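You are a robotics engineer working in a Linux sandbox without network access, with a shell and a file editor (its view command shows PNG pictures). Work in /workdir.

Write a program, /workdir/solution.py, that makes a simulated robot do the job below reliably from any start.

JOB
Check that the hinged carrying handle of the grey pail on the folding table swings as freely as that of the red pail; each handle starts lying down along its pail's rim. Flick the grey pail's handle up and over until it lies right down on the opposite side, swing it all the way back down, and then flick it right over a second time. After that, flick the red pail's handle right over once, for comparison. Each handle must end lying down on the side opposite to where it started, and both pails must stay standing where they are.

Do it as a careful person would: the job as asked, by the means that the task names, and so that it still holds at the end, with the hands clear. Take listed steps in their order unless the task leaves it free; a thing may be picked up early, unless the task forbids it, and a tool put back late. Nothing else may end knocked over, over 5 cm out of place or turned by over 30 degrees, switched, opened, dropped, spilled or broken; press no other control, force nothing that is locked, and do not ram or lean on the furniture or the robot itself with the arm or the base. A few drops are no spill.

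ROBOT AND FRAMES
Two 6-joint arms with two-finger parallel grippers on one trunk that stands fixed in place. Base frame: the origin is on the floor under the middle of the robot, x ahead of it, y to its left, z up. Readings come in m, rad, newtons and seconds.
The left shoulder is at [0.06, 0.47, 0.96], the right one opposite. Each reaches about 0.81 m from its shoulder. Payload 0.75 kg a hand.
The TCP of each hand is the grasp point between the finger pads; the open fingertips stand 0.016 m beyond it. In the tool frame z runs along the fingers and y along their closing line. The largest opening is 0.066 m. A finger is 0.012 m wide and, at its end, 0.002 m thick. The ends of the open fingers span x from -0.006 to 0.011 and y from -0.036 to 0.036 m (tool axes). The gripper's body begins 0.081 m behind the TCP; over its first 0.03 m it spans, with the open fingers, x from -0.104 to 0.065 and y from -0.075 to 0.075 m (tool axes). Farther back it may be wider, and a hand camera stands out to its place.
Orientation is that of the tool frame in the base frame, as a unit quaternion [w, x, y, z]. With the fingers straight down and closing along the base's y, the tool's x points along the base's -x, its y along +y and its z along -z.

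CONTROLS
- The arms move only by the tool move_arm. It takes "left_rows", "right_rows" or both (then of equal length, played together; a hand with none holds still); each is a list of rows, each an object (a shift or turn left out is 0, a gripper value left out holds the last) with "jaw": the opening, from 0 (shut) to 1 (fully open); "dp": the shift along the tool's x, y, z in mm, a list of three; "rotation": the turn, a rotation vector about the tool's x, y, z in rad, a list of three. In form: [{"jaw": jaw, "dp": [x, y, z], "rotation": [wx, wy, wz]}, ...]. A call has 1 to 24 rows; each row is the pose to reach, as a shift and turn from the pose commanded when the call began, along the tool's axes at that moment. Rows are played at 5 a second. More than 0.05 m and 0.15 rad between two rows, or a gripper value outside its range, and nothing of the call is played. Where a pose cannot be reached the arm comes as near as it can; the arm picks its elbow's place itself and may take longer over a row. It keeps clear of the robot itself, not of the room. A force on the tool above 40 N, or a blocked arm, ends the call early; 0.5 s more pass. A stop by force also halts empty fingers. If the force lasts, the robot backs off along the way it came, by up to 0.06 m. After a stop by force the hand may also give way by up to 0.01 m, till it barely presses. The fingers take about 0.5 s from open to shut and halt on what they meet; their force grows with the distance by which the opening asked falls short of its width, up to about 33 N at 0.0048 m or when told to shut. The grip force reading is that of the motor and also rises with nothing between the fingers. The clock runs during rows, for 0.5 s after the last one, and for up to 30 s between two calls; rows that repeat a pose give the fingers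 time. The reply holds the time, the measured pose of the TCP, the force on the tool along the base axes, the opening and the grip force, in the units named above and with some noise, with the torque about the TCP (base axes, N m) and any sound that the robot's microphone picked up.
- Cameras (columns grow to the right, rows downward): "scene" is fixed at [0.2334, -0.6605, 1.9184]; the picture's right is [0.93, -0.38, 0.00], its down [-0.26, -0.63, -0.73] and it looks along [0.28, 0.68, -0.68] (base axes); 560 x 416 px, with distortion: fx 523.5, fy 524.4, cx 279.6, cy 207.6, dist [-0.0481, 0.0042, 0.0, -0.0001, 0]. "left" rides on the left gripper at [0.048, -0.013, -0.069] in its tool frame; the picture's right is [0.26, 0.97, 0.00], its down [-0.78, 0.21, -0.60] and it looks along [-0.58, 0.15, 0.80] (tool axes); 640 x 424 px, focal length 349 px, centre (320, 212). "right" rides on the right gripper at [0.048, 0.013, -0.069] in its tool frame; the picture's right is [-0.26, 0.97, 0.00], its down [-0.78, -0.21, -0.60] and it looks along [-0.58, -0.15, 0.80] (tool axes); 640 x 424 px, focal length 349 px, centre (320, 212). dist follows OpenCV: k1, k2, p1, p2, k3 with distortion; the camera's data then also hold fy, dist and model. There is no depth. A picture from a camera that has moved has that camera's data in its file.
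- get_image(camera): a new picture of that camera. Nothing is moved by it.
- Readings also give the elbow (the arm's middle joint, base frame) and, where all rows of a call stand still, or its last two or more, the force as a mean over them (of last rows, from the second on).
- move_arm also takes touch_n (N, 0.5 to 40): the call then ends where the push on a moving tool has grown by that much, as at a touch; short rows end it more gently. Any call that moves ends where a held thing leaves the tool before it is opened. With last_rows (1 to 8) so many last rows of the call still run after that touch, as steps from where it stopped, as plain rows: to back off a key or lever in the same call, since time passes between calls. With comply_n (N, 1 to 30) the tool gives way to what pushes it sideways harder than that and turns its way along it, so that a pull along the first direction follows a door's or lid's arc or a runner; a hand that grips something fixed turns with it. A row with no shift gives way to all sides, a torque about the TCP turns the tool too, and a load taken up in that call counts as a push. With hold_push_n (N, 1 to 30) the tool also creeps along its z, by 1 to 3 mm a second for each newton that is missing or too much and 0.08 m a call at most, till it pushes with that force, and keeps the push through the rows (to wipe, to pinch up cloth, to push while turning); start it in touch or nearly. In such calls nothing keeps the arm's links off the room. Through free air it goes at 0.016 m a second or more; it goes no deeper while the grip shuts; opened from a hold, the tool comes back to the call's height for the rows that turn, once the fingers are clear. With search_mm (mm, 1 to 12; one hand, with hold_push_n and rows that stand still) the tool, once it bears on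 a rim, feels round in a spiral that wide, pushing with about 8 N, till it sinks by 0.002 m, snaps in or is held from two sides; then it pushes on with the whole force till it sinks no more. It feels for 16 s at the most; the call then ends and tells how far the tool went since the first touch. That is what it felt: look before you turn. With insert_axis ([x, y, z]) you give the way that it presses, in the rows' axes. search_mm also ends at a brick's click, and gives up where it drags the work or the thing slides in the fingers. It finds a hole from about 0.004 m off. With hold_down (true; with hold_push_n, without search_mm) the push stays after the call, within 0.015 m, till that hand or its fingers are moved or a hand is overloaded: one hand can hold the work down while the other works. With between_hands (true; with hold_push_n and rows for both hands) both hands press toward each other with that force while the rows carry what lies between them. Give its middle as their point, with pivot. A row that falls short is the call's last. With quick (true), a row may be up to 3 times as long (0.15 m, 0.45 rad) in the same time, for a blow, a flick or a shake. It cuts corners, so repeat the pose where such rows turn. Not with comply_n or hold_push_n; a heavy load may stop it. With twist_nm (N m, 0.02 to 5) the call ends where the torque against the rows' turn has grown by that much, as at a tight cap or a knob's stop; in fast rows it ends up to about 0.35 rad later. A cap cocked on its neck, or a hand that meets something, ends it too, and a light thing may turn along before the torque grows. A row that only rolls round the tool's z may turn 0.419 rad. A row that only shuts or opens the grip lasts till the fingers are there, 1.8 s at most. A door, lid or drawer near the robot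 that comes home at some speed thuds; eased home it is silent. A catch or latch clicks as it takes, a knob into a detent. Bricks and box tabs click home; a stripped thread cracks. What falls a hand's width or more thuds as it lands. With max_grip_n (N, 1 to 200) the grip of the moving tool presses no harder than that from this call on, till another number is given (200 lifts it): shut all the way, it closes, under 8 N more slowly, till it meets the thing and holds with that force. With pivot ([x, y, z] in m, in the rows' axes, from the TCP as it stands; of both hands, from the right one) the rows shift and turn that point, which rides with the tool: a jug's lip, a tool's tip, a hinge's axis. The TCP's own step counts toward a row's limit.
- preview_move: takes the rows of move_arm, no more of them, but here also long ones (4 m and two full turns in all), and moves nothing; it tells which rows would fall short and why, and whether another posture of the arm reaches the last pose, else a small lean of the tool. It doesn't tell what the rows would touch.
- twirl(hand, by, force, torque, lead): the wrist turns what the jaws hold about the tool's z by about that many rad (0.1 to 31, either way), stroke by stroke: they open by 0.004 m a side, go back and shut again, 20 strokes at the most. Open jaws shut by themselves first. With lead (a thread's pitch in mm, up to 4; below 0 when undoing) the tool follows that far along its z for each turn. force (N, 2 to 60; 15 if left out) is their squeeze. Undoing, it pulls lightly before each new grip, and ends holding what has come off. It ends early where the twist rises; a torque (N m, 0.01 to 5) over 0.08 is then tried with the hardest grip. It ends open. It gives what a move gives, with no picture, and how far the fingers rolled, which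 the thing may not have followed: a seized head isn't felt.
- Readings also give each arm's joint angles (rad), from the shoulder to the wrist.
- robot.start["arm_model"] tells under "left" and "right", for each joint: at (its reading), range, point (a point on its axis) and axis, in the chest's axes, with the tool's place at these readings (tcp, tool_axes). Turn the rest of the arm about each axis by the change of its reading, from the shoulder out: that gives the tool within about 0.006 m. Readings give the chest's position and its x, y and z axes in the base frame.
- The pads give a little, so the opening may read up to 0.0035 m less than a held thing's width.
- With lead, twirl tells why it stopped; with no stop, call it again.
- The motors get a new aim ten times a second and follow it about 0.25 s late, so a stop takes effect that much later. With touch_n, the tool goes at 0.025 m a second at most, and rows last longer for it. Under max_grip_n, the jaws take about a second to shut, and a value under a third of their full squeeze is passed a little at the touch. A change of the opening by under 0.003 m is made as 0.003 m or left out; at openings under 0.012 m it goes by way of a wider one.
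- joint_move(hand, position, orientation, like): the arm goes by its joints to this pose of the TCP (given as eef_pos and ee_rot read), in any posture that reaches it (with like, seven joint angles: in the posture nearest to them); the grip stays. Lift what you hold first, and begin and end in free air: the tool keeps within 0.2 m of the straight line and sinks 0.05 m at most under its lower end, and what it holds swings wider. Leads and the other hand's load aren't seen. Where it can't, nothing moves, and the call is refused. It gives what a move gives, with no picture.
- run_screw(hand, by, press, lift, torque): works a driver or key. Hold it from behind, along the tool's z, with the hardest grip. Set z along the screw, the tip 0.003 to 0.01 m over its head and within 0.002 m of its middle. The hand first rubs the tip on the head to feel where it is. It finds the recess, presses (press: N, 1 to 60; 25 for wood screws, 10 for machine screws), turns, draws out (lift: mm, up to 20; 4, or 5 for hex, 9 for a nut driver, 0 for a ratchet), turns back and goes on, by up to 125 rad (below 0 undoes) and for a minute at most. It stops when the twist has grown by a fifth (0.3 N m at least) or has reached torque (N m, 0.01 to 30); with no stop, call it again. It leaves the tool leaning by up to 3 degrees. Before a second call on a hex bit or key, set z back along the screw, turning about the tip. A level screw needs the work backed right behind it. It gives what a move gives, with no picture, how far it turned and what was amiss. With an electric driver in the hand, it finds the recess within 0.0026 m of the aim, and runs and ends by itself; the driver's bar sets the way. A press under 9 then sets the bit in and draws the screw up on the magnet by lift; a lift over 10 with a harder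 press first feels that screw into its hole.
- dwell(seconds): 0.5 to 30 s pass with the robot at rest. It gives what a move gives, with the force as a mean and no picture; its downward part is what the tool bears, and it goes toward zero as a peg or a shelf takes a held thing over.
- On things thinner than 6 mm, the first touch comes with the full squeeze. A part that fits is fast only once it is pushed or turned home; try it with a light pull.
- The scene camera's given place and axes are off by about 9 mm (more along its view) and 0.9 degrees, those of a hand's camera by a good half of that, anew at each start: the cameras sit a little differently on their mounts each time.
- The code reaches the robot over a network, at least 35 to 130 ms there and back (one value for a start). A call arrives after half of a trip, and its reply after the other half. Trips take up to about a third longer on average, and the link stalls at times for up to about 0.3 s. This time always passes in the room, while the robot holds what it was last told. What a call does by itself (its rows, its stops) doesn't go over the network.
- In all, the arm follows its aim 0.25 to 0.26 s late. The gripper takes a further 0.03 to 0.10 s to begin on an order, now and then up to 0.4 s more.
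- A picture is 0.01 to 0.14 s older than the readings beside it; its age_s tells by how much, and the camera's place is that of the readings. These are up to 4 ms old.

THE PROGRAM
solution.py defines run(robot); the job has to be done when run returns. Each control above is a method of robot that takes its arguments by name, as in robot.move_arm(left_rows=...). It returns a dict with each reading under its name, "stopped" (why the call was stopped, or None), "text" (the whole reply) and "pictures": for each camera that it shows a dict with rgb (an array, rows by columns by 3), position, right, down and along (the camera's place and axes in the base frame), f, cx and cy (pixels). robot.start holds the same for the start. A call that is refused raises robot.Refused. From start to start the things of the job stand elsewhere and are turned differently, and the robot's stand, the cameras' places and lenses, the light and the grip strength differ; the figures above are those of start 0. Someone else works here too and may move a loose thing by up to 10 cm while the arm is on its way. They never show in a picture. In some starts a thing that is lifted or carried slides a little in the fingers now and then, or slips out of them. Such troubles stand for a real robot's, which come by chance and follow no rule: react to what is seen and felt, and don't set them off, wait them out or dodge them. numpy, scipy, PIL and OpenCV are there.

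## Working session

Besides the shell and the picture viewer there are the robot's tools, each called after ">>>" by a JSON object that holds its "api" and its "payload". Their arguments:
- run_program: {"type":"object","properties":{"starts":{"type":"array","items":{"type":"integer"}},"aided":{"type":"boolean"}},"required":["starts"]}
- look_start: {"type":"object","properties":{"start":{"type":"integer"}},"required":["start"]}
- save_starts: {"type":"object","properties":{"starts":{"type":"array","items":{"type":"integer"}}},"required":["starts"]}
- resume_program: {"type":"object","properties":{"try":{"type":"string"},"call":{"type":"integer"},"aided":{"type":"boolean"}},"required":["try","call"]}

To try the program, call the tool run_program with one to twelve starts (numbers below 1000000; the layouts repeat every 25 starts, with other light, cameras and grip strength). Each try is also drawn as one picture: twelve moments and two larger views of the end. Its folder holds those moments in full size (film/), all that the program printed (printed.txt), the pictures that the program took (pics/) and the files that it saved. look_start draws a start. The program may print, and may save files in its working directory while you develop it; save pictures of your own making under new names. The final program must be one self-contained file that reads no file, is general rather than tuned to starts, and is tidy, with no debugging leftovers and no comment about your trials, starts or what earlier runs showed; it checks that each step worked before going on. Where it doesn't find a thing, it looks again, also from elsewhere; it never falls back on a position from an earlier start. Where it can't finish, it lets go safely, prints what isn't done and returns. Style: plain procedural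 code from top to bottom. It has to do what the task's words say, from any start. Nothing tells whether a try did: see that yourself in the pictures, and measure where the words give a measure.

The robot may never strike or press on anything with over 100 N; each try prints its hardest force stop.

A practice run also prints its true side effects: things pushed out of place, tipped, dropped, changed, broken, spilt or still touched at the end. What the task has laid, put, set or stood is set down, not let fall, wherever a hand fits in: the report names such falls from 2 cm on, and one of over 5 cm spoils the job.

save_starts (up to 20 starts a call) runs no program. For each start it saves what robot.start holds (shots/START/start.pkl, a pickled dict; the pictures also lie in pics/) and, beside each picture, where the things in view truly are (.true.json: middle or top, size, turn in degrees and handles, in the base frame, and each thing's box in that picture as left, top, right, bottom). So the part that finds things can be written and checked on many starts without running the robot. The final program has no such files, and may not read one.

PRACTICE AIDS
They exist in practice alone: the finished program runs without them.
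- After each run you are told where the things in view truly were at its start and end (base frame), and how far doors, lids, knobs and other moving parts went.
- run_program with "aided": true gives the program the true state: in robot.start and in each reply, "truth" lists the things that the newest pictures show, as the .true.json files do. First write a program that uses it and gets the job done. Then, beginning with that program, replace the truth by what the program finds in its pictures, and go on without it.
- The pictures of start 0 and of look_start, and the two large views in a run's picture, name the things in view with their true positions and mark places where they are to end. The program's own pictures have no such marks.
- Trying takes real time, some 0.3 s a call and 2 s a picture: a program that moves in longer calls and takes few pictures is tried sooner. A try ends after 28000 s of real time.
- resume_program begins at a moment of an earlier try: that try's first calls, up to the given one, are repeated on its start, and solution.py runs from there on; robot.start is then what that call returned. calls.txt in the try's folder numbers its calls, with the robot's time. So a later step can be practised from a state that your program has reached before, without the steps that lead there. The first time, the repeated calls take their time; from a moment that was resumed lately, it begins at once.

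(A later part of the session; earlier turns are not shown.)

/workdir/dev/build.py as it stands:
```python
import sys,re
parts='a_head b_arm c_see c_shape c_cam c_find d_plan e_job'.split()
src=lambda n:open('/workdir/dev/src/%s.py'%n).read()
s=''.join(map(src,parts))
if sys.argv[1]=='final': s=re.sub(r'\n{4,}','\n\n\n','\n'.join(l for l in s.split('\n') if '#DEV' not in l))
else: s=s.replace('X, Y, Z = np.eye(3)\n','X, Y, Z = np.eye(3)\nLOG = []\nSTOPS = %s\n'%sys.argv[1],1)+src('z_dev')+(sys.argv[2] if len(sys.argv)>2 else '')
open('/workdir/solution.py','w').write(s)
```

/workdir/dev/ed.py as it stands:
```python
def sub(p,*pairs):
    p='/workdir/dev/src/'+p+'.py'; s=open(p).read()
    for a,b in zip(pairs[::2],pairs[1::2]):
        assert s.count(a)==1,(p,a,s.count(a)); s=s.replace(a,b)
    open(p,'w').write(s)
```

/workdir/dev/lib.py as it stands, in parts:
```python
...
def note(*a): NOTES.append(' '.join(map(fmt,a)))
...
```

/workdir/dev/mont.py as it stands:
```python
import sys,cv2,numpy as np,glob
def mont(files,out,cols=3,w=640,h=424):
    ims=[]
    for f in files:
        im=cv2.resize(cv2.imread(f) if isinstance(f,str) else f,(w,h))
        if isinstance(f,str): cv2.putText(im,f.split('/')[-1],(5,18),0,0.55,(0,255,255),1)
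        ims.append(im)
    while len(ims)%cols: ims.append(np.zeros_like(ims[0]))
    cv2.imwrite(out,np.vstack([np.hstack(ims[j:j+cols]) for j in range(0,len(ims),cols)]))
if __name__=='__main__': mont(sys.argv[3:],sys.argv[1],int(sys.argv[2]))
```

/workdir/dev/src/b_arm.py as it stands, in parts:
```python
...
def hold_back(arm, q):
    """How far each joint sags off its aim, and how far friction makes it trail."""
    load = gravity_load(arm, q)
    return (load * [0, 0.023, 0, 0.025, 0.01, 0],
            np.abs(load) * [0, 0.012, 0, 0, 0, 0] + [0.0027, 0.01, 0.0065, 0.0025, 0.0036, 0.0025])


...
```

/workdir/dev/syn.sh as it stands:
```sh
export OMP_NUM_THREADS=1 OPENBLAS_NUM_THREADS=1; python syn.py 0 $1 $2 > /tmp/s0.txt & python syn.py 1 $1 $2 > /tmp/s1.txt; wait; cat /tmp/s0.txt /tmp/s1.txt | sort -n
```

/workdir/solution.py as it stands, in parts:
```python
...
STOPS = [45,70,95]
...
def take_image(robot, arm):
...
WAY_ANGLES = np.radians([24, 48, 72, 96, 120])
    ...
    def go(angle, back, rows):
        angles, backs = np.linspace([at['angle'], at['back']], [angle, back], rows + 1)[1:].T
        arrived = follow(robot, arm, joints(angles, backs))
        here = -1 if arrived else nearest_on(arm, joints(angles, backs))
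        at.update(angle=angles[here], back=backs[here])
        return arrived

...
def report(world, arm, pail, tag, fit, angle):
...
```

```bash
cd /workdir/dev; cat syn.py lib.py; cp -r src src_v3; python - <<'E'
from ed import sub
sub('b_arm',
"""        if reply['stopped'] or np.abs(arm['q'] - arm['aim'])[:3].max() > 0.12:
            note('STOP', reply['stopped'], (arm['q'] - arm['aim']).round(3), reply['text'][-500:])  #DEV
            arm['aim'], arm['way'] = arm['q'] - arm['offset'] - hold_back(arm, arm['q'])[0], np.zeros(6)
            return False
""",
"""        if reply['stopped']:
            note('STOP', reply['stopped'][:80], arm['q'].round(2), (arm['q'] - arm['aim']).round(3))  #DEV
            arm['aim'], arm['way'] = arm['q'], np.zeros(6)
            return False
        if np.abs(arm['q'] - arm['aim'])[:3].max() > 0.12:
            note('STOP lag', arm['q'].round(2), (arm['q'] - arm['aim']).round(3))  #DEV
            return False
""")
E
```

```text
from lib import *
import copy
W=pickle.load(open('worlds.pkl','rb'))
D=np.array([np.r_[W[n]['pails'][0]['pose'],W[n]['pails'][1]['pose']] for n in range(15)])
P=D[:,[0,1,4,5]]
def world(k):
    if k<15: return W[k]
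    r=np.random.default_rng(k); w=copy.deepcopy(W[k%15])
    while True:
        p=r.multivariate_normal(P.mean(0),np.cov(P.T))
        if (p>P.min(0)-0.012).all() and (p<P.max(0)+0.012).all() and np.hypot(*(p[:2]-p[2:]))>0.285: break
    for pail,xy in zip(w['pails'],(p[:2],p[2:])):
        pail['pose']=np.r_[xy,pail['pose'][2],np.radians(r.uniform(-20,25) if r.uniform()<0.45 else r.uniform(-88,88))]
    return w
HARD=[(3,'r+'),(6,'g+'),(13,'r+'),(15,'g+'),(15,'g-'),(20,'r+'),(32,'r+'),(35,'g+'),(41,'g+'),(51,'r+'),(54,'r+'),(55,'r+'),(56,'g+'),(72,'g+'),(73,'r+'),(89,'r+'),(96,'r+'),(0,'g+'),(0,'r+'),(1,'r+')]
def desc(w,p,side,way,raised=LYING):
    a=way['arm'];th=np.linspace(raised-0.1,2.09,30);q=arm_joints(a,*swing_pose(p,side,way,th),way['branch']);dr=drag_on_pail(way['table'],th).max()
    return '%s %.1f %d%d%d '%(a['hand'][0],way['cost'],way['end'],way['finger'],way['branch'])+' '.join('/'.join('%.0f' % v for v in row) for row in np.degrees(way['table'].T))+' drag %.2f bend %.2f room %.2f gap %.3f'%(dr,q[:,2].min(),joint_room(a,q).min(),clearance(w,a,q,p,handle_axes(p,side,th)[1]).min()),dr
if __name__=='__main__':
  out={}
  cases=HARD[int(sys.argv[1])::2] if sys.argv[2]=='h' else [(n,nm) for n in range(int(sys.argv[1]),int(sys.argv[2]),2) for nm in ('g+','g-','r+')]
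  for n,nm in cases:
        w=world(n);p=w['pails'][nm[0]=='r'];side=1 if nm[1]=='+' else -1
        t0=time.time();pl=sorted([plan_swing(w,a,p,side,LYING) for a in w['arms']],key=lambda v:v['cost']);c=pl[0]['cost']
        txt,dr=desc(w,p,side,pl[0]);out[n,nm]=(c,dr,pl[0]['branch'])
        if c>float(sys.argv[3]): print('%2d'%n,nm,'(%.3f %.3f %.0f)'%(*p['pose'][:2],np.degrees(p['pose'][3])),txt,'/%.0f %.1fs'%(pl[1]['cost'],time.time()-t0),flush=True)
  c=np.array(list(out.values()));print('n',len(c),'infeasible',(c[:,0]>=1000).sum(),'drag>.78',((c[:,0]<1000)&(c[:,1]>.78)).sum(),'flipped',(c[:,2]<0).sum())
import pickle,sys,time,glob,json,os
LOG=[]
for _f in 'a_head b_arm c_see c_shape c_cam c_find d_plan e_job'.split(): exec(compile(open('/workdir/dev/src/%s.py'%_f).read(),_f,'exec'))
from mont import mont
np.set_printoptions(linewidth=200,suppress=True,precision=2)
NAMES={'grey':'well pail handle','red':'flush pail handle'}
def draw(image,view,edges,z=1,gam=0.8,res=False):
    im=(255*(image['rgb'][:,:,::-1]/255.)**gam).astype(np.uint8)
    im=cv2.resize(im,None,fx=z,fy=z,interpolation=cv2.INTER_CUBIC)
    px=spaced_samples(image,view,edges)[0];off,w,_=nearest_edges(image,view,edges,2)
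    for p,o,k in zip(px,off,w): cv2.circle(im,tuple(int(round(((v+0.5)*z-0.5)*8)) for v in p),9,(0,255,0) if k>0.4 and abs(o)<1.2 else (255,0,255),-1,cv2.LINE_AA,3)
    return im
SG=1
if os.path.exists('/workdir/dev/G.pkl'): G.update(pickle.load(open('/workdir/dev/G.pkl','rb')))
def drawn(s,h):
    p,A=read_pose(s,h);P=s['pictures'][h]
    return (np.array(P['position'])-p)@A,Rotation.from_matrix(A.T@np.c_[P['right'],P['down'],P['along']]).as_matrix()
NOTES=[]
def fmt(v):
    if isinstance(v,(float,np.floating)): return '%.3f'%v if abs(v)<2 else '%.1f'%v
    if isinstance(v,np.ndarray): return np.array2string(v,precision=3)
    if isinstance(v,(tuple,list)): return '('+' '.join(map(fmt,v))+')'
    return str(v)
def note(*a): NOTES.append(' '.join(map(fmt,a)))
class Rb: pass
```

```bash
cd /workdir/dev; python - <<'E'
s=open('syn.py').read()
s=s.replace("out[n,nm]=(c,dr,pl[0]['branch'])","out[n,nm]=(c,dr,pl[0]['branch'],float(txt.split('bend ')[1].split()[0]))")
s=s.replace("'flipped',(c[:,2]<0).sum())","'flipped',(c[:,2]<0).sum(),'drag>.7',(c[:,1]>.7).sum(),'bend<.45',(c[:,3]<.45).sum(),'bend<.56',(c[:,3]<.56).sum(),'mean drag',c[:,1].mean().round(3))")
open('syn.py','w').write(s)
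E
time bash syn.sh 30 9
```

```text
n 45 infeasible 0 drag>.78 1 flipped 0 drag>.7 3 bend<.45 4 bend<.56 14 mean drag 0.543
n 45 infeasible 0 drag>.78 2 flipped 1 drag>.7 2 bend<.45 8 bend<.56 18 mean drag 0.556
 3 r+ (0.576 -0.178 19) r 30.9 -111 38/38/45/45/45 19/15/17/24/51 23/18/-2/-11/-4 drag 0.80 bend 0.29 room 0.04 gap 0.005 /1966 3.6s
 6 g+ (0.576 0.154 -18) l 24.8 1-11 39/40/47/47/46 19/15/18/25/46 22/19/-1/-9/-3 drag 0.76 bend 0.29 room 0.04 gap 0.005 /1974 4.8s
12 r+ (0.482 -0.263 25) r 10.0 -111 42/47/57/57/60 28/22/24/48/65 21/17/3/-9/1 drag 0.57 bend 0.45 room 0.01 gap 0.005 /1407 4.6s
13 r+ (0.566 -0.144 31) l 22.5 11-1 26/43/49/49/43 29/33/41/53/58 3/-2/15/13/15 drag 0.69 bend 0.61 room 0.14 gap 0.002 /144 5.4s
15 g+ (0.570 0.219 -27) l 84.6 1-11 29/34/39/40/43 21/17/23/53/97 16/3/-23/-28/-2 drag 1.04 bend 0.29 room 0.04 gap 0.004 /1710 3.8s
15 g- (0.570 0.219 -27) r 11.0 -1-11 46/46/46/46/30 60/54/46/41/56 19/26/35/35/40 drag 0.62 bend 0.31 room 0.06 gap 0.005 /1561 3.1s
20 g+ (0.571 0.130 -17) l 20.6 1-11 41/42/49/49/47 19/16/18/28/44 21/16/-0/-8/-1 drag 0.72 bend 0.29 room 0.04 gap 0.005 /2402 3.4s
20 r+ (0.557 -0.172 24) r 37.7 -111 37/39/44/44/44 18/16/19/34/61 17/12/-10/-15/-4 drag 0.84 bend 0.30 room 0.05 gap 0.005 /1523 3.6s
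29 g+ (0.540 0.172 -19) l 12.6 1-11 43/45/52/52/52 21/16/20/31/46 21/18/5/-3/0 drag 0.64 bend 0.37 room 0.12 gap 0.005 /1169 2.5s
real	2m34.148s
user	4m48.654s
sys	0m6.278s
```

```bash
cd /workdir/dev; python - <<'E'
from ed import sub
sub('d_plan',"(reach - 0.575) / 0.05,","0.6 * np.tanh((reach - 0.57) / 0.015),")
E
time bash syn.sh 30 9
```

```text
n 45 infeasible 0 drag>.78 1 flipped 0 drag>.7 3 bend<.45 5 bend<.56 6 mean drag 0.546
n 45 infeasible 0 drag>.78 2 flipped 1 drag>.7 2 bend<.45 7 bend<.56 8 mean drag 0.559
 3 r+ (0.576 -0.178 19) r 33.7 -111 38/39/45/45/44 19/15/17/27/54 22/17/-2/-12/-4 drag 0.80 bend 0.29 room 0.04 gap 0.005 /1970 3.6s
 6 g+ (0.576 0.154 -18) l 27.5 1-11 39/40/47/47/45 19/15/17/28/51 23/19/-1/-10/-4 drag 0.76 bend 0.29 room 0.04 gap 0.005 /1973 3.6s
12 r+ (0.482 -0.263 25) r 11.5 -111 42/47/56/56/59 25/19/23/47/65 21/17/2/-9/1 drag 0.59 bend 0.55 room 0.02 gap 0.005 /1409 4.1s
13 r+ (0.566 -0.144 31) l 23.0 11-1 25/43/49/49/43 29/33/42/52/58 3/-2/15/13/15 drag 0.69 bend 0.64 room 0.14 gap 0.002 /147 5.5s
15 g+ (0.570 0.219 -27) l 86.3 1-11 30/35/39/39/42 20/17/22/47/96 19/1/-21/-27/-3 drag 1.03 bend 0.29 room 0.04 gap 0.004 /1681 4.9s
15 g- (0.570 0.219 -27) r 13.0 -1-11 46/46/46/45/30 60/50/46/42/56 19/28/35/35/40 drag 0.62 bend 0.32 room 0.07 gap 0.005 /1561 3.0s
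20 g+ (0.571 0.130 -17) l 23.1 1-11 41/41/49/49/46 19/16/18/30/47 22/19/-0/-10/-3 drag 0.72 bend 0.29 room 0.04 gap 0.005 /2404 3.9s
20 r+ (0.557 -0.172 24) r 40.3 -111 37/39/44/44/44 18/15/19/32/59 20/13/-9/-14/-4 drag 0.84 bend 0.30 room 0.05 gap 0.005 /1521 3.9s
29 g+ (0.540 0.172 -19) l 14.6 1-11 41/43/52/52/51 19/16/21/31/47 21/19/4/-5/1 drag 0.65 bend 0.33 room 0.08 gap 0.005 /1169 3.4s
real	2m39.355s
user	4m59.928s
sys	0m6.713s
```

```bash
cd /workdir/dev; python - <<'E'
from ed import sub
sub('e_job',
"""    for stop in np.radians(STOPS):  #DEV
        if at['angle'] < stop: go(stop, 0, 4); take_image(robot, arm); report(world, arm, pail, 'arc%.0f' % np.degrees(stop), None, None)  #DEV
    go(last, 0, int(np.ceil((last - at['angle']) / 0.1)))
    go(at['angle'], 0.06, 3)
""",
"""    for stop in np.r_[WAY_ANGLES[1:-1], last]:
        if stop > at['angle'] and not go(stop, 0, int(np.ceil((stop - at['angle']) / 0.11))):
            break
        if STOPS and stop < last: take_image(robot, arm); report(world, arm, pail, 'arc%.0f' % np.degrees(stop), None, None)  #DEV
    go(at['angle'], 0.06, 3)
""")
E
python build.py 1; tail -3 ../solution.py
```

```text
    try: run0(robot)
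    except Exception: NOTES.append(traceback.format_exc()); print('CRASH')
    pickle.dump(LOG, open('log.pkl', 'wb')); open('notes.txt', 'w').write('\n'.join(NOTES) + '\n')
```

>>> {"api": "run_program", "payload": {"starts": [25,32,33,35,37,39], "aided": true}}

```text
start 25: the program ran to its end; ended at 306 s after 129 calls; force stops 0; side effects: none; picture: runs/024_start25/film.png
truly, at the start (base frame, m): well pail handle middle [0.577, 0.174, 1.094], turned to 93.0 degrees (shut 93.0, open -93.0); flush pail handle middle [0.666, -0.26, 1.094], turned to 93.0 degrees (shut 93.0, open -93.0); flush pail middle [0.55, -0.26, 1.0], turned 90.0 degrees; soap bar drawer middle [0.485, -0.362, 0.776], slid to 0.0 (shut 0.0, open 0.27)
truly, at the end (base frame, m): well pail handle middle [0.452, -0.021, 1.094], turned to -93.0 degrees (shut 93.0, open -93.0); flush pail handle middle [0.435, -0.261, 1.094], turned to -93.0 degrees (shut 93.0, open -93.0); flush pail middle [0.55, -0.261, 1.0], turned 90.0 degrees; soap bar drawer middle [0.485, -0.362, 0.776], slid to 0.0 (shut 0.0, open 0.27)
truly, parts that move: well pail handle turns from 93 (shut) to -93 (open) degrees: 93 at the start, -93 to 93 on the way, -93 at the end; flush pail handle turns from 93 (shut) to -93 (open) degrees: 93 at the start, -93 to 93 on the way, -93 at the end; soap bar drawer slides from 0 (shut) to 270 (open) mm: 0 at the start, 0 to 0 on the way, 0 at the end
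Done: flick the grey pail's handle over
Done: swing the grey pail's handle back
Done: flick the grey pail's handle over a second time
Done: flick the red pail's handle over

start 32: the program ran to its end; ended at 232 s after 105 calls; force stops 0; side effects: none; picture: runs/024_start32/film.png
truly, at the start (base frame, m): well pail handle middle [0.651, 0.252, 1.094], turned to 93.0 degrees (shut 93.0, open -93.0); flush pail handle middle [0.575, -0.032, 1.094], turned to 93.0 degrees (shut 93.0, open -93.0); well pail middle [0.552, 0.192, 1.0], turned 121.0 degrees; flush pail middle [0.545, -0.144, 1.0], turned 165.0 degrees
truly, at the end (base frame, m): well pail handle middle [0.453, 0.141, 1.094], turned to -93.0 degrees (shut 93.0, open -93.0); flush pail handle middle [0.515, -0.256, 1.094], turned to -93.0 degrees (shut 93.0, open -93.0); well pail middle [0.554, 0.198, 1.0], turned 120.0 degrees; flush pail middle [0.544, -0.144, 1.0], turned 165.0 degrees
truly, parts that move: well pail handle turns from 93 (shut) to -93 (open) degrees: 93 at the start, -93 to 93 on the way, -93 at the end; flush pail handle turns from 93 (shut) to -93 (open) degrees: 93 at the start, -93 to 93 on the way, -93 at the end; moth block drawer slides from 0 (shut) to 270 (open) mm: 0 at the start, 0 to 0 on the way, 0 at the end; soap bar drawer slides from 0 (shut) to 270 (open) mm: 0 at the start, 0 to 0 on the way, 0 at the end
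Done: flick the grey pail's handle over
Done: swing the grey pail's handle back
Done: flick the grey pail's handle over a second time
Done: flick the red pail's handle over

start 33: the program ran to its end; ended at 233 s after 104 calls; force stops 0; side effects: none; picture: runs/024_start33/film.png
truly, at the start (base frame, m): well pail handle middle [0.686, 0.195, 1.094], turned to 93.0 degrees (shut 93.0, open -93.0); flush pail handle middle [0.683, -0.162, 1.094], turned to 93.0 degrees (shut 93.0, open -93.0); well pail middle [0.571, 0.182, 1.0], turned 96.0 degrees; flush pail middle [0.568, -0.172, 1.0], turned 95.0 degrees
truly, at the end (base frame, m): well pail handle middle [0.456, 0.176, 1.094], turned to -93.0 degrees (shut 93.0, open -93.0); flush pail handle middle [0.454, -0.183, 1.094], turned to -93.0 degrees (shut 93.0, open -93.0); well pail middle [0.571, 0.187, 1.0], turned 96.0 degrees; flush pail middle [0.569, -0.174, 1.0], turned 95.0 degrees
truly, parts that move: well pail handle turns from 93 (shut) to -93 (open) degrees: 93 at the start, -93 to 93 on the way, -93 at the end; flush pail handle turns from 93 (shut) to -93 (open) degrees: 93 at the start, -93 to 93 on the way, -93 at the end; soap bar drawer slides from 0 (shut) to 270 (open) mm: 0 at the start, 0 to 0 on the way, 0 at the end
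Done: flick the grey pail's handle over
Done: swing the grey pail's handle back
Done: flick the grey pail's handle over a second time
Done: flick the red pail's handle over

start 35: the program ran to its end; ended at 269 s after 109 calls; force stops 0; side effects: none; picture: runs/024_start35/film.png
truly, at the start (base frame, m): well pail handle middle [0.526, 0.065, 1.094], turned to 93.0 degrees (shut 93.0, open -93.0); flush pail handle middle [0.597, -0.192, 1.094], turned to 93.0 degrees (shut 93.0, open -93.0); flush pail middle [0.484, -0.218, 1.0], turned 103.0 degrees; well pail middle [0.508, 0.179, 1.0], turned 9.0 degrees
truly, at the end (base frame, m): well pail handle middle [0.479, 0.286, 1.094], turned to -93.0 degrees (shut 93.0, open -93.0); flush pail handle middle [0.373, -0.245, 1.094], turned to -93.0 degrees (shut 93.0, open -93.0); flush pail middle [0.485, -0.218, 1.0], turned 103.0 degrees; well pail middle [0.505, 0.173, 1.0], turned 13.0 degrees
truly, parts that move: well pail handle turns from 93 (shut) to -93 (open) degrees: 93 at the start, -93 to 93 on the way, -93 at the end; flush pail handle turns from 93 (shut) to -93 (open) degrees: 93 at the start, -93 to 93 on the way, -93 at the end; moth block drawer slides from 0 (shut) to 270 (open) mm: 0 at the start, 0 to 0 on the way, 0 at the end
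Done: flick the grey pail's handle over
Done: swing the grey pail's handle back
Done: flick the grey pail's handle over a second time
Done: flick the red pail's handle over

start 37: the program ran to its end; ended at 252 s after 107 calls; force stops 0; side effects: none; picture: runs/024_start37/film.png
truly, at the start (base frame, m): well pail handle middle [0.539, 0.075, 1.094], turned to 93.0 degrees (shut 93.0, open -93.0); flush pail handle middle [0.587, -0.214, 1.094], turned to 93.0 degrees (shut 93.0, open -93.0); flush pail middle [0.482, -0.263, 1.0], turned 115.0 degrees; well pail middle [0.426, 0.102, 1.0], turned 77.0 degrees
truly, at the end (base frame, m): well pail handle middle [0.317, 0.135, 1.094], turned to -93.0 degrees (shut 93.0, open -93.0); flush pail handle middle [0.379, -0.313, 1.094], turned to -93.0 degrees (shut 93.0, open -93.0); flush pail middle [0.484, -0.264, 1.0], turned 115.0 degrees; well pail middle [0.429, 0.105, 1.0], turned 75.0 degrees
truly, parts that move: well pail handle turns from 93 (shut) to -93 (open) degrees: 93 at the start, -93 to 93 on the way, -93 at the end; flush pail handle turns from 93 (shut) to -93 (open) degrees: 93 at the start, -93 to 93 on the way, -93 at the end; soap bar drawer slides from 0 (shut) to 270 (open) mm: 0 at the start, 0 to 0 on the way, 0 at the end
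Done: flick the grey pail's handle over
Done: swing the grey pail's handle back
Done: flick the grey pail's handle over a second time
Done: flick the red pail's handle over

start 39: the program ran to its end; ended at 286 s after 114 calls; force stops 0; side effects: none; picture: runs/024_start39/film.png
truly, at the start (base frame, m): well pail handle middle [0.574, 0.08, 1.094], turned to 93.0 degrees (shut 93.0, open -93.0); flush pail handle middle [0.596, -0.117, 1.094], turned to 93.0 degrees (shut 93.0, open -93.0); well pail middle [0.531, 0.187, 1.0], turned 22.0 degrees; flush pail middle [0.486, -0.154, 1.0], turned 109.0 degrees
truly, at the end (base frame, m): well pail handle middle [0.479, 0.287, 1.094], turned to -93.0 degrees (shut 93.0, open -93.0); flush pail handle middle [0.377, -0.192, 1.094], turned to -93.0 degrees (shut 93.0, open -93.0); well pail middle [0.525, 0.181, 1.0], turned 23.0 degrees; flush pail middle [0.487, -0.155, 1.0], turned 109.0 degrees
truly, parts that move: well pail handle turns from 93 (shut) to -93 (open) degrees: 93 at the start, -93 to 93 on the way, -93 at the end; flush pail handle turns from 93 (shut) to -93 (open) degrees: 93 at the start, -93 to 93 on the way, -93 at the end; soap bar drawer slides from 0 (shut) to 270 (open) mm: 0 at the start, 0 to 0 on the way, 0 at the end; moth block drawer slides from 0 (shut) to 270 (open) mm: 0 at the start, 0 to 0 on the way, 0 at the end
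Done: flick the grey pail's handle over
Done: swing the grey pail's handle back
Done: flick the grey pail's handle over a second time
Done: flick the red pail's handle over
```

```bash
cd /workdir/dev; python sm.py 024 | cut -c1-250
```

```text
== 024_start25 4 done
    ! track 0.240 0.650 8.2 0.010
  #3 grey 1 l 1-11 55/56/57/57/56 52/53/54/54/54 18/18/19/22/25 d51 | s0.23 r121.8 ->a-3 true -3 d0mm +0
  #8 grey 1 l 1-11 55/56/57/57/56 52/53/54/54/54 17/18/19/22/25 d50 | s0.25 r121.7 s0.25/r120.0 h22.2 [48:47 1mm +1] [72:72 1mm +1] [96:96 1mm +1] ->a183 true 183 d1mm +1
  #17 grey -1 l 111 49/52/56/56/54 44/50/53/54/53 20/18/19/19/20 d52 | s0.24 r123.0 s0.24/r122.0 h21.2 [48:47 2mm +1] [72:72 2mm +1] [96:97 2mm +1] ->a-3 true -3 d2mm +1
  #26 grey 1 l 1-11 55/57/57/57/56 52/54/54/55/55 17/18/19/22/25 d50 | s0.23 r122.3 s0.27/r120.4 h22.2 [48:48 1mm +0] [72:72 1mm +0] [96:96 1mm +0] ->a183 true 183 d1mm +0
  #39 red 1 r -111 43/46/55/55/53 35/30/27/42/50 17/18/17/11/12 d56 | s0.23 r122.8 s0.21/r120.1 h25.7 [48:47 1mm +0] [72:72 1mm +0] [96:97 1mm +0] ->a183 true 183 d1mm +0
  total {'grey': '4mm +2', 'red': '1mm +0'} pics 47
== 024_start32 4 done
  #2 grey 1 l 1-11 55/55/56/56/56 51/51/52/53/53 18/18/18/18/20 d51 | s0.23 r122.5 s0.25/r119.6 h21.1 [48:47 1mm +1] [72:72 1mm +1] [96:96 1mm +1] ->a183 true 183 d1mm +1
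  #11 grey -1 l 111 58/58/58/58/58 63/69/66/60/56 15/19/21/21/22 d48 | s0.14 r123.5 s0.19/r121.0 h21.1 [48:46 4mm -2] [72:69 4mm -2] [96:93 4mm -2] ->a-3 true -3 d5mm -2
  #20 grey 1 l 1-11 55/55/56/56/57 51/51/52/53/53 18/18/18/18/20 d51 | s0.23 r121.9 s0.25/r119.3 h22.3 [48:48 1mm +0] [72:72 1mm +0] [96:97 1mm +0] ->a183 true 183 d1mm +0
  #31 red 1 r 1-11 49/50/55/55/55 41/40/41/50/53 18/18/19/17/19 d53 | s0.27 r123.3 s0.19/r121.3 h21.2 [48:48 1mm +0] [72:72 1mm +0] [96:95 1mm +0] ->a183 true 183 d1mm +0
  total {'grey': '6mm -1', 'red': '1mm +0'} pics 39
== 024_start33 4 done
  #2 grey 1 l 1-11 45/47/55/55/53 38/34/32/46/51 17/18/18/14/17 d55 | s0.23 r121.3 s0.23/r119.3 h23.5 [48:49 1mm +0] [72:73 1mm +0] [96:97 1mm +0] ->a183 true 183 d1mm +0
  #11 grey -1 l 1-11 54/54/55/55/50 51/53/53/51/47 21/18/20/21/24 d52 | s0.17 r121.6 s0.19/r120.0 h21.1 [48:47 2mm -1] [72:72 3mm -1] [96:96 3mm -1] ->a-3 true -3 d3mm -1
  #20 grey 1 l 1-11 45/47/55/55/53 38/34/31/45/51 17/18/18/14/16 d55 | s0.24 r122.7 s0.23/r119.6 h25.7 [48:47 1mm +1] [72:72 1mm +1] [96:96 1mm +1] ->a183 true 183 d1mm +1
  #31 red 1 r -111 42/46/53/53/51 30/22/23/36/47 18/18/14/5/9 d59 | s0.25 r122.6 s0.23/r120.9 h20.2 [48:46 2mm +0] [72:73 2mm +0] [96:96 2mm +0] ->a183 true 183 d2mm +0
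  total {'grey': '5mm +0', 'red': '2mm +0'} pics 39
== 024_start35 4 done
  #2 grey 1 l -111 40/48/56/55/55 31/48/54/58/59 20/19/20/18/19 d53 | s0.14 r121.8 s0.25/r122.4 h21.4 [48:49 2mm +1] [72:74 2mm +1] [96:98 2mm +1] ->a183 true 183 d2mm +1
  #11 grey -1 l -111 54/54/56/56/54 51/52/53/53/52 21/18/19/18/19 d52 | s0.16 r122.3 s0.19/r117.4 h21.1 [48:46 2mm +1] [72:71 2mm +1] [96:95 2mm +1] ->a-3 true -3 d2mm +1
  #20 grey 1 l -111 40/48/55/55/54 28/44/48/52/52 18/18/19/12/14 d54 | s0.15 r123.2 s0.20/r121.5 h22.5 [48:50 3mm +2] [72:74 3mm +2] [96:99 3mm +2] ->a183 true 183 d3mm +2
  #31 red 1 r -111 45/47/56/56/56 37/33/32/47/53 18/17/13/5/7 d55 | s0.27 r122.3 s0.22/r120.2 h20.2 [48:48 1mm +0] [72:73 1mm +0] [96:98 1mm +0] ->a183 true 183 d1mm +0
  total {'grey': '7mm +4', 'red': '1mm +0'} pics 39
== 024_start37 4 done
  #3 grey 1 l 1-11 48/49/55/55/54 42/40/41/50/53 17/18/19/17/19 d53 | s0.24 r121.9 s0.25/r120.1 h22.3 [48:48 1mm -1] [72:72 1mm -1] [96:97 1mm -1] ->a183 true 183 d1mm -1
  #12 grey -1 l 1-11 54/54/56/56/52 51/53/54/53/50 20/18/19/20/22 d52 | s0.17 r121.7 s0.24/r121.2 h23.4 [48:47 1mm +0] [72:72 2mm +0] [96:96 2mm +0] ->a-3 true -3 d2mm +0
  #21 grey 1 l 1-11 48/49/55/55/54 42/39/40/50/53 17/18/19/17/19 d54 | s0.25 r122.2 s0.25/r119.1 h24.6 [48:46 1mm +0] [72:72 2mm +0] [96:97 2mm +0] ->a183 true 183 d2mm +0
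  #31 red 1 r -111 41/46/57/57/60 26/19/26/47/65 20/17/5/-9/2 d58 | s0.24 r122.9 s0.22/r121.7 h21.4 [48:46 1mm +0] [72:72 1mm +0] [96:98 1mm +0] ->a183 true 183 d2mm +1
  total {'grey': '4mm -1', 'red': '2mm +1'} pics 39
== 024_start39 4 done
  #2 grey 1 l -111 54/54/55/55/55 24/37/42/49/51 20/17/18/17/19 d52 | s0.20 r122.7 s0.20/r119.4 h24.5 [48:47 3mm +0] [72:73 3mm +0] [96:95 3mm +0] ->a183 true 183 d3mm +0
  #11 grey -1 l -111 54/54/56/56/53 51/53/53/53/51 20/18/19/19/20 d52 | s0.14 r121.9 s0.16/r124.5 h22.3 [48:46 2mm +1] [72:71 2mm +1] [96:95 2mm +1] ->a-3 true -3 d2mm +1
  #22 grey 1 r -1-11 48/49/49/49/35 45/48/43/34/37 21/21/31/35/29 d57 | s0.15 r122.6 s0.20/r124.6 h22.3 [48:50 4mm +0] [72:72 4mm +0] [96:97 4mm +0] ->a183 true 183 d4mm +0
  #32 red 1 r -111 42/46/54/54/53 32/26/24/39/49 18/18/15/6/7 d58 | s0.25 r122.3 s0.20/r120.9 h22.4 [48:47 2mm -1] [72:72 1mm +0] [96:97 1mm +0] ->a183 true 183 d1mm +0
  total {'grey': '8mm +1', 'red': '1mm +0'} pics 40
```

View /workdir/runs/024_start39/film.png

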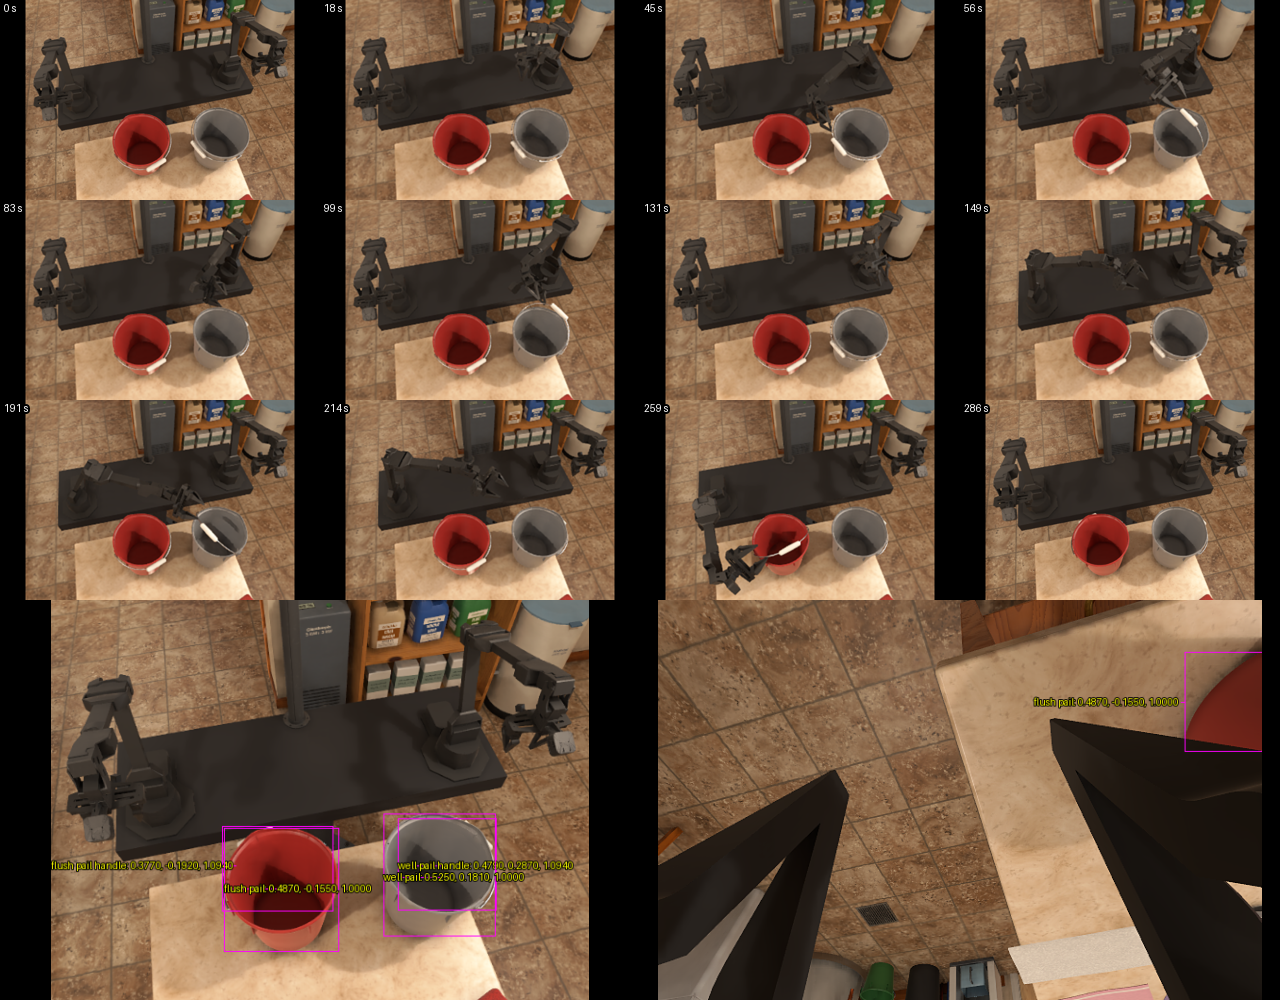

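>>> {"api": "run_program", "payload": {"starts": [51,52,53,54,55,56,59,61,63,38,26,28], "aided": true}}

```text
start 51: the program ran to its end; ended at 254 s after 105 calls; force stops 0; side effects: none; picture: runs/025_start51/film.png
truly, at the start (base frame, m): well pail handle middle [0.626, 0.164, 1.094], turned to 93.0 degrees (shut 93.0, open -93.0); flush pail handle middle [0.664, -0.125, 1.094], turned to 93.0 degrees (shut 93.0, open -93.0); well pail middle [0.512, 0.146, 1.0], turned 99.0 degrees; flush pail middle [0.55, -0.143, 1.0], turned 99.0 degrees
truly, at the end (base frame, m): well pail handle middle [0.397, 0.134, 1.094], turned to -93.0 degrees (shut 93.0, open -93.0); flush pail handle middle [0.437, -0.163, 1.094], turned to -93.0 degrees (shut 93.0, open -93.0); well pail middle [0.512, 0.152, 1.0], turned 99.0 degrees; flush pail middle [0.551, -0.145, 1.0], turned 99.0 degrees
truly, parts that move: well pail handle turns from 93 (shut) to -93 (open) degrees: 93 at the start, -93 to 93 on the way, -93 at the end; flush pail handle turns from 93 (shut) to -93 (open) degrees: 93 at the start, -93 to 93 on the way, -93 at the end
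Done: flick the grey pail's handle over
Done: swing the grey pail's handle back
Done: flick the grey pail's handle over a second time
Done: flick the red pail's handle over

start 52: the program ran to its end; ended at 391 s after 135 calls; force stops 0; side effects: none; picture: runs/025_start52/film.png
truly, at the start (base frame, m): well pail handle middle [0.572, 0.023, 1.094], turned to 93.0 degrees (shut 93.0, open -93.0); flush pail handle middle [0.592, -0.129, 1.094], turned to 93.0 degrees (shut 93.0, open -93.0); flush pail middle [0.541, -0.233, 1.0], turned 154.0 degrees; well pail middle [0.515, 0.123, 1.0], turned 30.0 degrees
truly, at the end (base frame, m): well pail handle middle [0.453, 0.219, 1.094], turned to -93.0 degrees (shut 93.0, open -93.0); flush pail handle middle [0.488, -0.333, 1.094], turned to -93.0 degrees (shut 93.0, open -93.0); flush pail middle [0.541, -0.231, 1.0], turned 152.0 degrees; well pail middle [0.511, 0.118, 1.0], turned 30.0 degrees
truly, parts that move: well pail handle turns from 93 (shut) to -93 (open) degrees: 93 at the start, -93 to 93 on the way, -93 at the end; flush pail handle turns from 93 (shut) to -93 (open) degrees: 93 at the start, -93 to 93 on the way, -93 at the end
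Done: flick the grey pail's handle over
Done: swing the grey pail's handle back
Done: flick the grey pail's handle over a second time
Done: flick the red pail's handle over

start 53: the program ran to its end; ended at 250 s after 97 calls; force stops 0; side effects: none; picture: runs/025_start53/film.png
truly, at the start (base frame, m): well pail handle middle [0.672, 0.149, 1.094], turned to 93.0 degrees (shut 93.0, open -93.0); flush pail handle middle [0.685, -0.14, 1.094], turned to 93.0 degrees (shut 93.0, open -93.0); flush pail middle [0.576, -0.178, 1.0], turned 109.0 degrees
truly, at the end (base frame, m): well pail handle middle [0.442, 0.14, 1.094], turned to -93.0 degrees (shut 93.0, open -93.0); flush pail handle middle [0.685, -0.14, 1.094], turned to 93.0 degrees (shut 93.0, open -93.0); flush pail middle [0.576, -0.178, 1.0], turned 109.0 degrees
truly, parts that move: well pail handle turns from 93 (shut) to -93 (open) degrees: 93 at the start, -93 to 93 on the way, -93 at the end; flush pail handle turns from 93 (shut) to -93 (open) degrees: 93 at the start, 93 to 93 on the way, 93 at the end
Done: flick the grey pail's handle over
Done: swing the grey pail's handle back
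Done: flick the grey pail's handle over a second time
Not done: flick the red pail's handle over

start 54: the program ran to its end; ended at 292 s after 116 calls; force stops 0; side effects: none; picture: runs/025_start54/film.png
truly, at the start (base frame, m): well pail handle middle [0.577, 0.321, 1.094], turned to 93.0 degrees (shut 93.0, open -93.0); flush pail handle middle [0.605, -0.206, 1.094], turned to 93.0 degrees (shut 93.0, open -93.0); well pail middle [0.562, 0.206, 1.0], turned 172.0 degrees
truly, at the end (base frame, m): well pail handle middle [0.545, 0.092, 1.094], turned to -93.0 degrees (shut 93.0, open -93.0); flush pail handle middle [0.459, -0.026, 1.094], turned to -93.0 degrees (shut 93.0, open -93.0); well pail middle [0.556, 0.207, 1.0], turned 174.0 degrees
truly, parts that move: well pail handle turns from 93 (shut) to -93 (open) degrees: 93 at the start, -93 to 93 on the way, -93 at the end; flush pail handle turns from 93 (shut) to -93 (open) degrees: 93 at the start, -93 to 93 on the way, -93 at the end
Done: flick the grey pail's handle over
Done: swing the grey pail's handle back
Done: flick the grey pail's handle over a second time
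Done: flick the red pail's handle over

start 55: the program ran to its end; ended at 246 s after 105 calls; force stops 0; side effects: none; picture: runs/025_start55/film.png
truly, at the start (base frame, m): well pail handle middle [0.629, 0.154, 1.094], turned to 93.0 degrees (shut 93.0, open -93.0); flush pail handle middle [0.665, -0.209, 1.094], turned to 93.0 degrees (shut 93.0, open -93.0); well pail middle [0.518, 0.188, 1.0], turned 73.0 degrees; flush pail middle [0.552, -0.184, 1.0], turned 78.0 degrees
truly, at the end (base frame, m): well pail handle middle [0.409, 0.227, 1.094], turned to -93.0 degrees (shut 93.0, open -93.0); flush pail handle middle [0.439, -0.161, 1.094], turned to -93.0 degrees (shut 93.0, open -93.0); well pail middle [0.52, 0.193, 1.0], turned 73.0 degrees; flush pail middle [0.552, -0.186, 1.0], turned 78.0 degrees
truly, parts that move: well pail handle turns from 93 (shut) to -93 (open) degrees: 93 at the start, -93 to 93 on the way, -93 at the end; flush pail handle turns from 93 (shut) to -93 (open) degrees: 93 at the start, -93 to 93 on the way, -93 at the end; moth block drawer slides from 0 (shut) to 270 (open) mm: 0 at the start, 0 to 0 on the way, 0 at the end; soap bar drawer slides from 0 (shut) to 270 (open) mm: 0 at the start, 0 to 0 on the way, 0 at the end
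Done: flick the grey pail's handle over
Done: swing the grey pail's handle back
Done: flick the grey pail's handle over a second time
Done: flick the red pail's handle over

start 56: the program ran to its end; ended at 321 s after 130 calls; force stops 0; side effects: none; picture: runs/025_start56/film.png
truly, at the start (base frame, m): well pail handle middle [0.686, 0.119, 1.094], turned to 93.0 degrees (shut 93.0, open -93.0); flush pail handle middle [0.647, -0.198, 1.094], turned to 93.0 degrees (shut 93.0, open -93.0); flush pail middle [0.532, -0.187, 1.0], turned 85.0 degrees
truly, at the end (base frame, m): well pail handle middle [0.466, 0.195, 1.094], turned to -93.0 degrees (shut 93.0, open -93.0); flush pail handle middle [0.417, -0.177, 1.094], turned to -93.0 degrees (shut 93.0, open -93.0); flush pail middle [0.532, -0.188, 1.0], turned 85.0 degrees; well pail middle [0.577, 0.165, 1.0], turned 75.0 degrees
truly, parts that move: well pail handle turns from 93 (shut) to -93 (open) degrees: 93 at the start, -93 to 93 on the way, -93 at the end; flush pail handle turns from 93 (shut) to -93 (open) degrees: 93 at the start, -93 to 93 on the way, -93 at the end; soap bar drawer slides from 0 (shut) to 270 (open) mm: 0 at the start, 0 to 0 on the way, 0 at the end
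Done: flick the grey pail's handle over
Done: swing the grey pail's handle back
Done: flick the grey pail's handle over a second time
Done: flick the red pail's handle over

start 59: the program ran to its end; ended at 242 s after 104 calls; force stops 0; side effects: none; picture: runs/025_start59/film.png
truly, at the start (base frame, m): well pail handle middle [0.649, 0.102, 1.094], turned to 93.0 degrees (shut 93.0, open -93.0); flush pail handle middle [0.632, -0.166, 1.094], turned to 93.0 degrees (shut 93.0, open -93.0); flush pail middle [0.517, -0.18, 1.0], turned 97.0 degrees; well pail middle [0.535, 0.124, 1.0], turned 79.0 degrees
truly, at the end (base frame, m): well pail handle middle [0.42, 0.15, 1.094], turned to -93.0 degrees (shut 93.0, open -93.0); flush pail handle middle [0.402, -0.194, 1.094], turned to -93.0 degrees (shut 93.0, open -93.0); flush pail middle [0.517, -0.181, 1.0], turned 97.0 degrees; well pail middle [0.534, 0.131, 1.0], turned 81.0 degrees
truly, parts that move: well pail handle turns from 93 (shut) to -93 (open) degrees: 93 at the start, -93 to 93 on the way, -93 at the end; flush pail handle turns from 93 (shut) to -93 (open) degrees: 93 at the start, -93 to 93 on the way, -93 at the end; moth block drawer slides from 0 (shut) to 270 (open) mm: 0 at the start, 0 to 0 on the way, 0 at the end; soap bar drawer slides from 0 (shut) to 270 (open) mm: 0 at the start, 0 to 0 on the way, 0 at the end
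Done: flick the grey pail's handle over
Done: swing the grey pail's handle back
Done: flick the grey pail's handle over a second time
Done: flick the red pail's handle over

start 61: the program ran to its end; ended at 374 s after 128 calls; force stops 0; side effects: none; picture: runs/025_start61/film.png
truly, at the start (base frame, m): well pail handle middle [0.518, -0.002, 1.094], turned to 93.0 degrees (shut 93.0, open -93.0); flush pail handle middle [0.57, -0.224, 1.094], turned to 93.0 degrees (shut 93.0, open -93.0); flush pail middle [0.458, -0.196, 1.0], turned 76.0 degrees; well pail middle [0.5, 0.112, 1.0], turned 9.0 degrees
truly, at the end (base frame, m): well pail handle middle [0.479, 0.228, 1.094], turned to -93.0 degrees (shut 93.0, open -93.0); flush pail handle middle [0.346, -0.17, 1.094], turned to -93.0 degrees (shut 93.0, open -93.0); flush pail middle [0.458, -0.197, 1.0], turned 76.0 degrees; well pail middle [0.496, 0.113, 1.0], turned 8.0 degrees
truly, parts that move: well pail handle turns from 93 (shut) to -93 (open) degrees: 93 at the start, -93 to 93 on the way, -93 at the end; flush pail handle turns from 93 (shut) to -93 (open) degrees: 93 at the start, -93 to 93 on the way, -93 at the end
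Done: flick the grey pail's handle over
Done: swing the grey pail's handle back
Done: flick the grey pail's handle over a second time
Done: flick the red pail's handle over

start 63: the program ran to its end; ended at 314 s after 127 calls; force stops 0; side effects: none; picture: runs/025_start63/film.png
truly, at the start (base frame, m): well pail handle middle [0.655, 0.226, 1.094], turned to 93.0 degrees (shut 93.0, open -93.0); flush pail handle middle [0.665, -0.084, 1.094], turned to 93.0 degrees (shut 93.0, open -93.0); well pail middle [0.54, 0.212, 1.0], turned 97.0 degrees
truly, at the end (base frame, m): well pail handle middle [0.425, 0.204, 1.094], turned to -93.0 degrees (shut 93.0, open -93.0); flush pail handle middle [0.462, -0.22, 1.094], turned to -93.0 degrees (shut 93.0, open -93.0); well pail middle [0.54, 0.216, 1.0], turned 96.0 degrees; flush pail middle [0.556, -0.152, 1.0], turned 126.0 degrees
truly, parts that move: well pail handle turns from 93 (shut) to -93 (open) degrees: 93 at the start, -93 to 93 on the way, -93 at the end; flush pail handle turns from 93 (shut) to -93 (open) degrees: 93 at the start, -93 to 93 on the way, -93 at the end
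Done: flick the grey pail's handle over
Done: swing the grey pail's handle back
Done: flick the grey pail's handle over a second time
Done: flick the red pail's handle over

start 38: the program ran to its end; ended at 378 s after 146 calls; force stops 0; side effects: none; picture: runs/025_start38/film.png
truly, at the start (base frame, m): well pail handle middle [0.655, 0.226, 1.094], turned to 93.0 degrees (shut 93.0, open -93.0); flush pail handle middle [0.665, -0.084, 1.094], turned to 93.0 degrees (shut 93.0, open -93.0); well pail middle [0.54, 0.212, 1.0], turned 97.0 degrees
truly, at the end (base frame, m): well pail handle middle [0.425, 0.205, 1.094], turned to -93.0 degrees (shut 93.0, open -93.0); flush pail handle middle [0.466, -0.215, 1.094], turned to -93.0 degrees (shut 93.0, open -93.0); well pail middle [0.54, 0.218, 1.0], turned 97.0 degrees; flush pail middle [0.563, -0.152, 1.0], turned 123.0 degrees
truly, parts that move: well pail handle turns from 93 (shut) to -93 (open) degrees: 93 at the start, -93 to 93 on the way, -93 at the end; flush pail handle turns from 93 (shut) to -93 (open) degrees: 93 at the start, -93 to 93 on the way, -93 at the end
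Done: flick the grey pail's handle over
Done: swing the grey pail's handle back
Done: flick the grey pail's handle over a second time
Done: flick the red pail's handle over

start 26: the program ran to its end; ended at 281 s after 115 calls; force stops 0; side effects: none; picture: runs/025_start26/film.png
truly, at the start (base frame, m): well pail handle middle [0.626, 0.164, 1.094], turned to 93.0 degrees (shut 93.0, open -93.0); flush pail handle middle [0.664, -0.125, 1.094], turned to 93.0 degrees (shut 93.0, open -93.0); well pail middle [0.512, 0.146, 1.0], turned 99.0 degrees; flush pail middle [0.55, -0.143, 1.0], turned 99.0 degrees
truly, at the end (base frame, m): well pail handle middle [0.398, 0.135, 1.094], turned to -93.0 degrees (shut 93.0, open -93.0); flush pail handle middle [0.434, -0.161, 1.094], turned to -93.0 degrees (shut 93.0, open -93.0); well pail middle [0.512, 0.152, 1.0], turned 98.0 degrees; flush pail middle [0.549, -0.145, 1.0], turned 98.0 degrees
truly, parts that move: well pail handle turns from 93 (shut) to -93 (open) degrees: 93 at the start, -93 to 93 on the way, -93 at the end; flush pail handle turns from 93 (shut) to -93 (open) degrees: 93 at the start, -93 to 93 on the way, -93 at the end; moth block drawer slides from 0 (shut) to 270 (open) mm: 0 at the start, 0 to 0 on the way, 0 at the end; soap bar drawer slides from 0 (shut) to 270 (open) mm: 0 at the start, 0 to 0 on the way, 0 at the end
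Done: flick the grey pail's handle over
Done: swing the grey pail's handle back
Done: flick the grey pail's handle over a second time
Done: flick the red pail's handle over

start 28: the program ran to its end; ended at 271 s after 109 calls; force stops 0; side effects: none; picture: runs/025_start28/film.png
truly, at the start (base frame, m): well pail handle middle [0.672, 0.149, 1.094], turned to 93.0 degrees (shut 93.0, open -93.0); flush pail handle middle [0.685, -0.14, 1.094], turned to 93.0 degrees (shut 93.0, open -93.0); flush pail middle [0.576, -0.178, 1.0], turned 109.0 degrees
truly, at the end (base frame, m): well pail handle middle [0.441, 0.136, 1.094], turned to -93.0 degrees (shut 93.0, open -93.0); flush pail handle middle [0.468, -0.214, 1.094], turned to -93.0 degrees (shut 93.0, open -93.0); flush pail middle [0.578, -0.179, 1.0], turned 108.0 degrees; well pail middle [0.556, 0.145, 1.0], turned 94.0 degrees
truly, parts that move: well pail handle turns from 93 (shut) to -93 (open) degrees: 93 at the start, -93 to 93 on the way, -93 at the end; flush pail handle turns from 93 (shut) to -93 (open) degrees: 93 at the start, -93 to 93 on the way, -93 at the end; moth block drawer slides from 0 (shut) to 270 (open) mm: 0 at the start, 0 to 0 on the way, 0 at the end; soap bar drawer slides from 0 (shut) to 270 (open) mm: 0 at the start, 0 to 0 on the way, 0 at the end
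Done: flick the grey pail's handle over
Done: swing the grey pail's handle back
Done: flick the grey pail's handle over a second time
Done: flick the red pail's handle over
```

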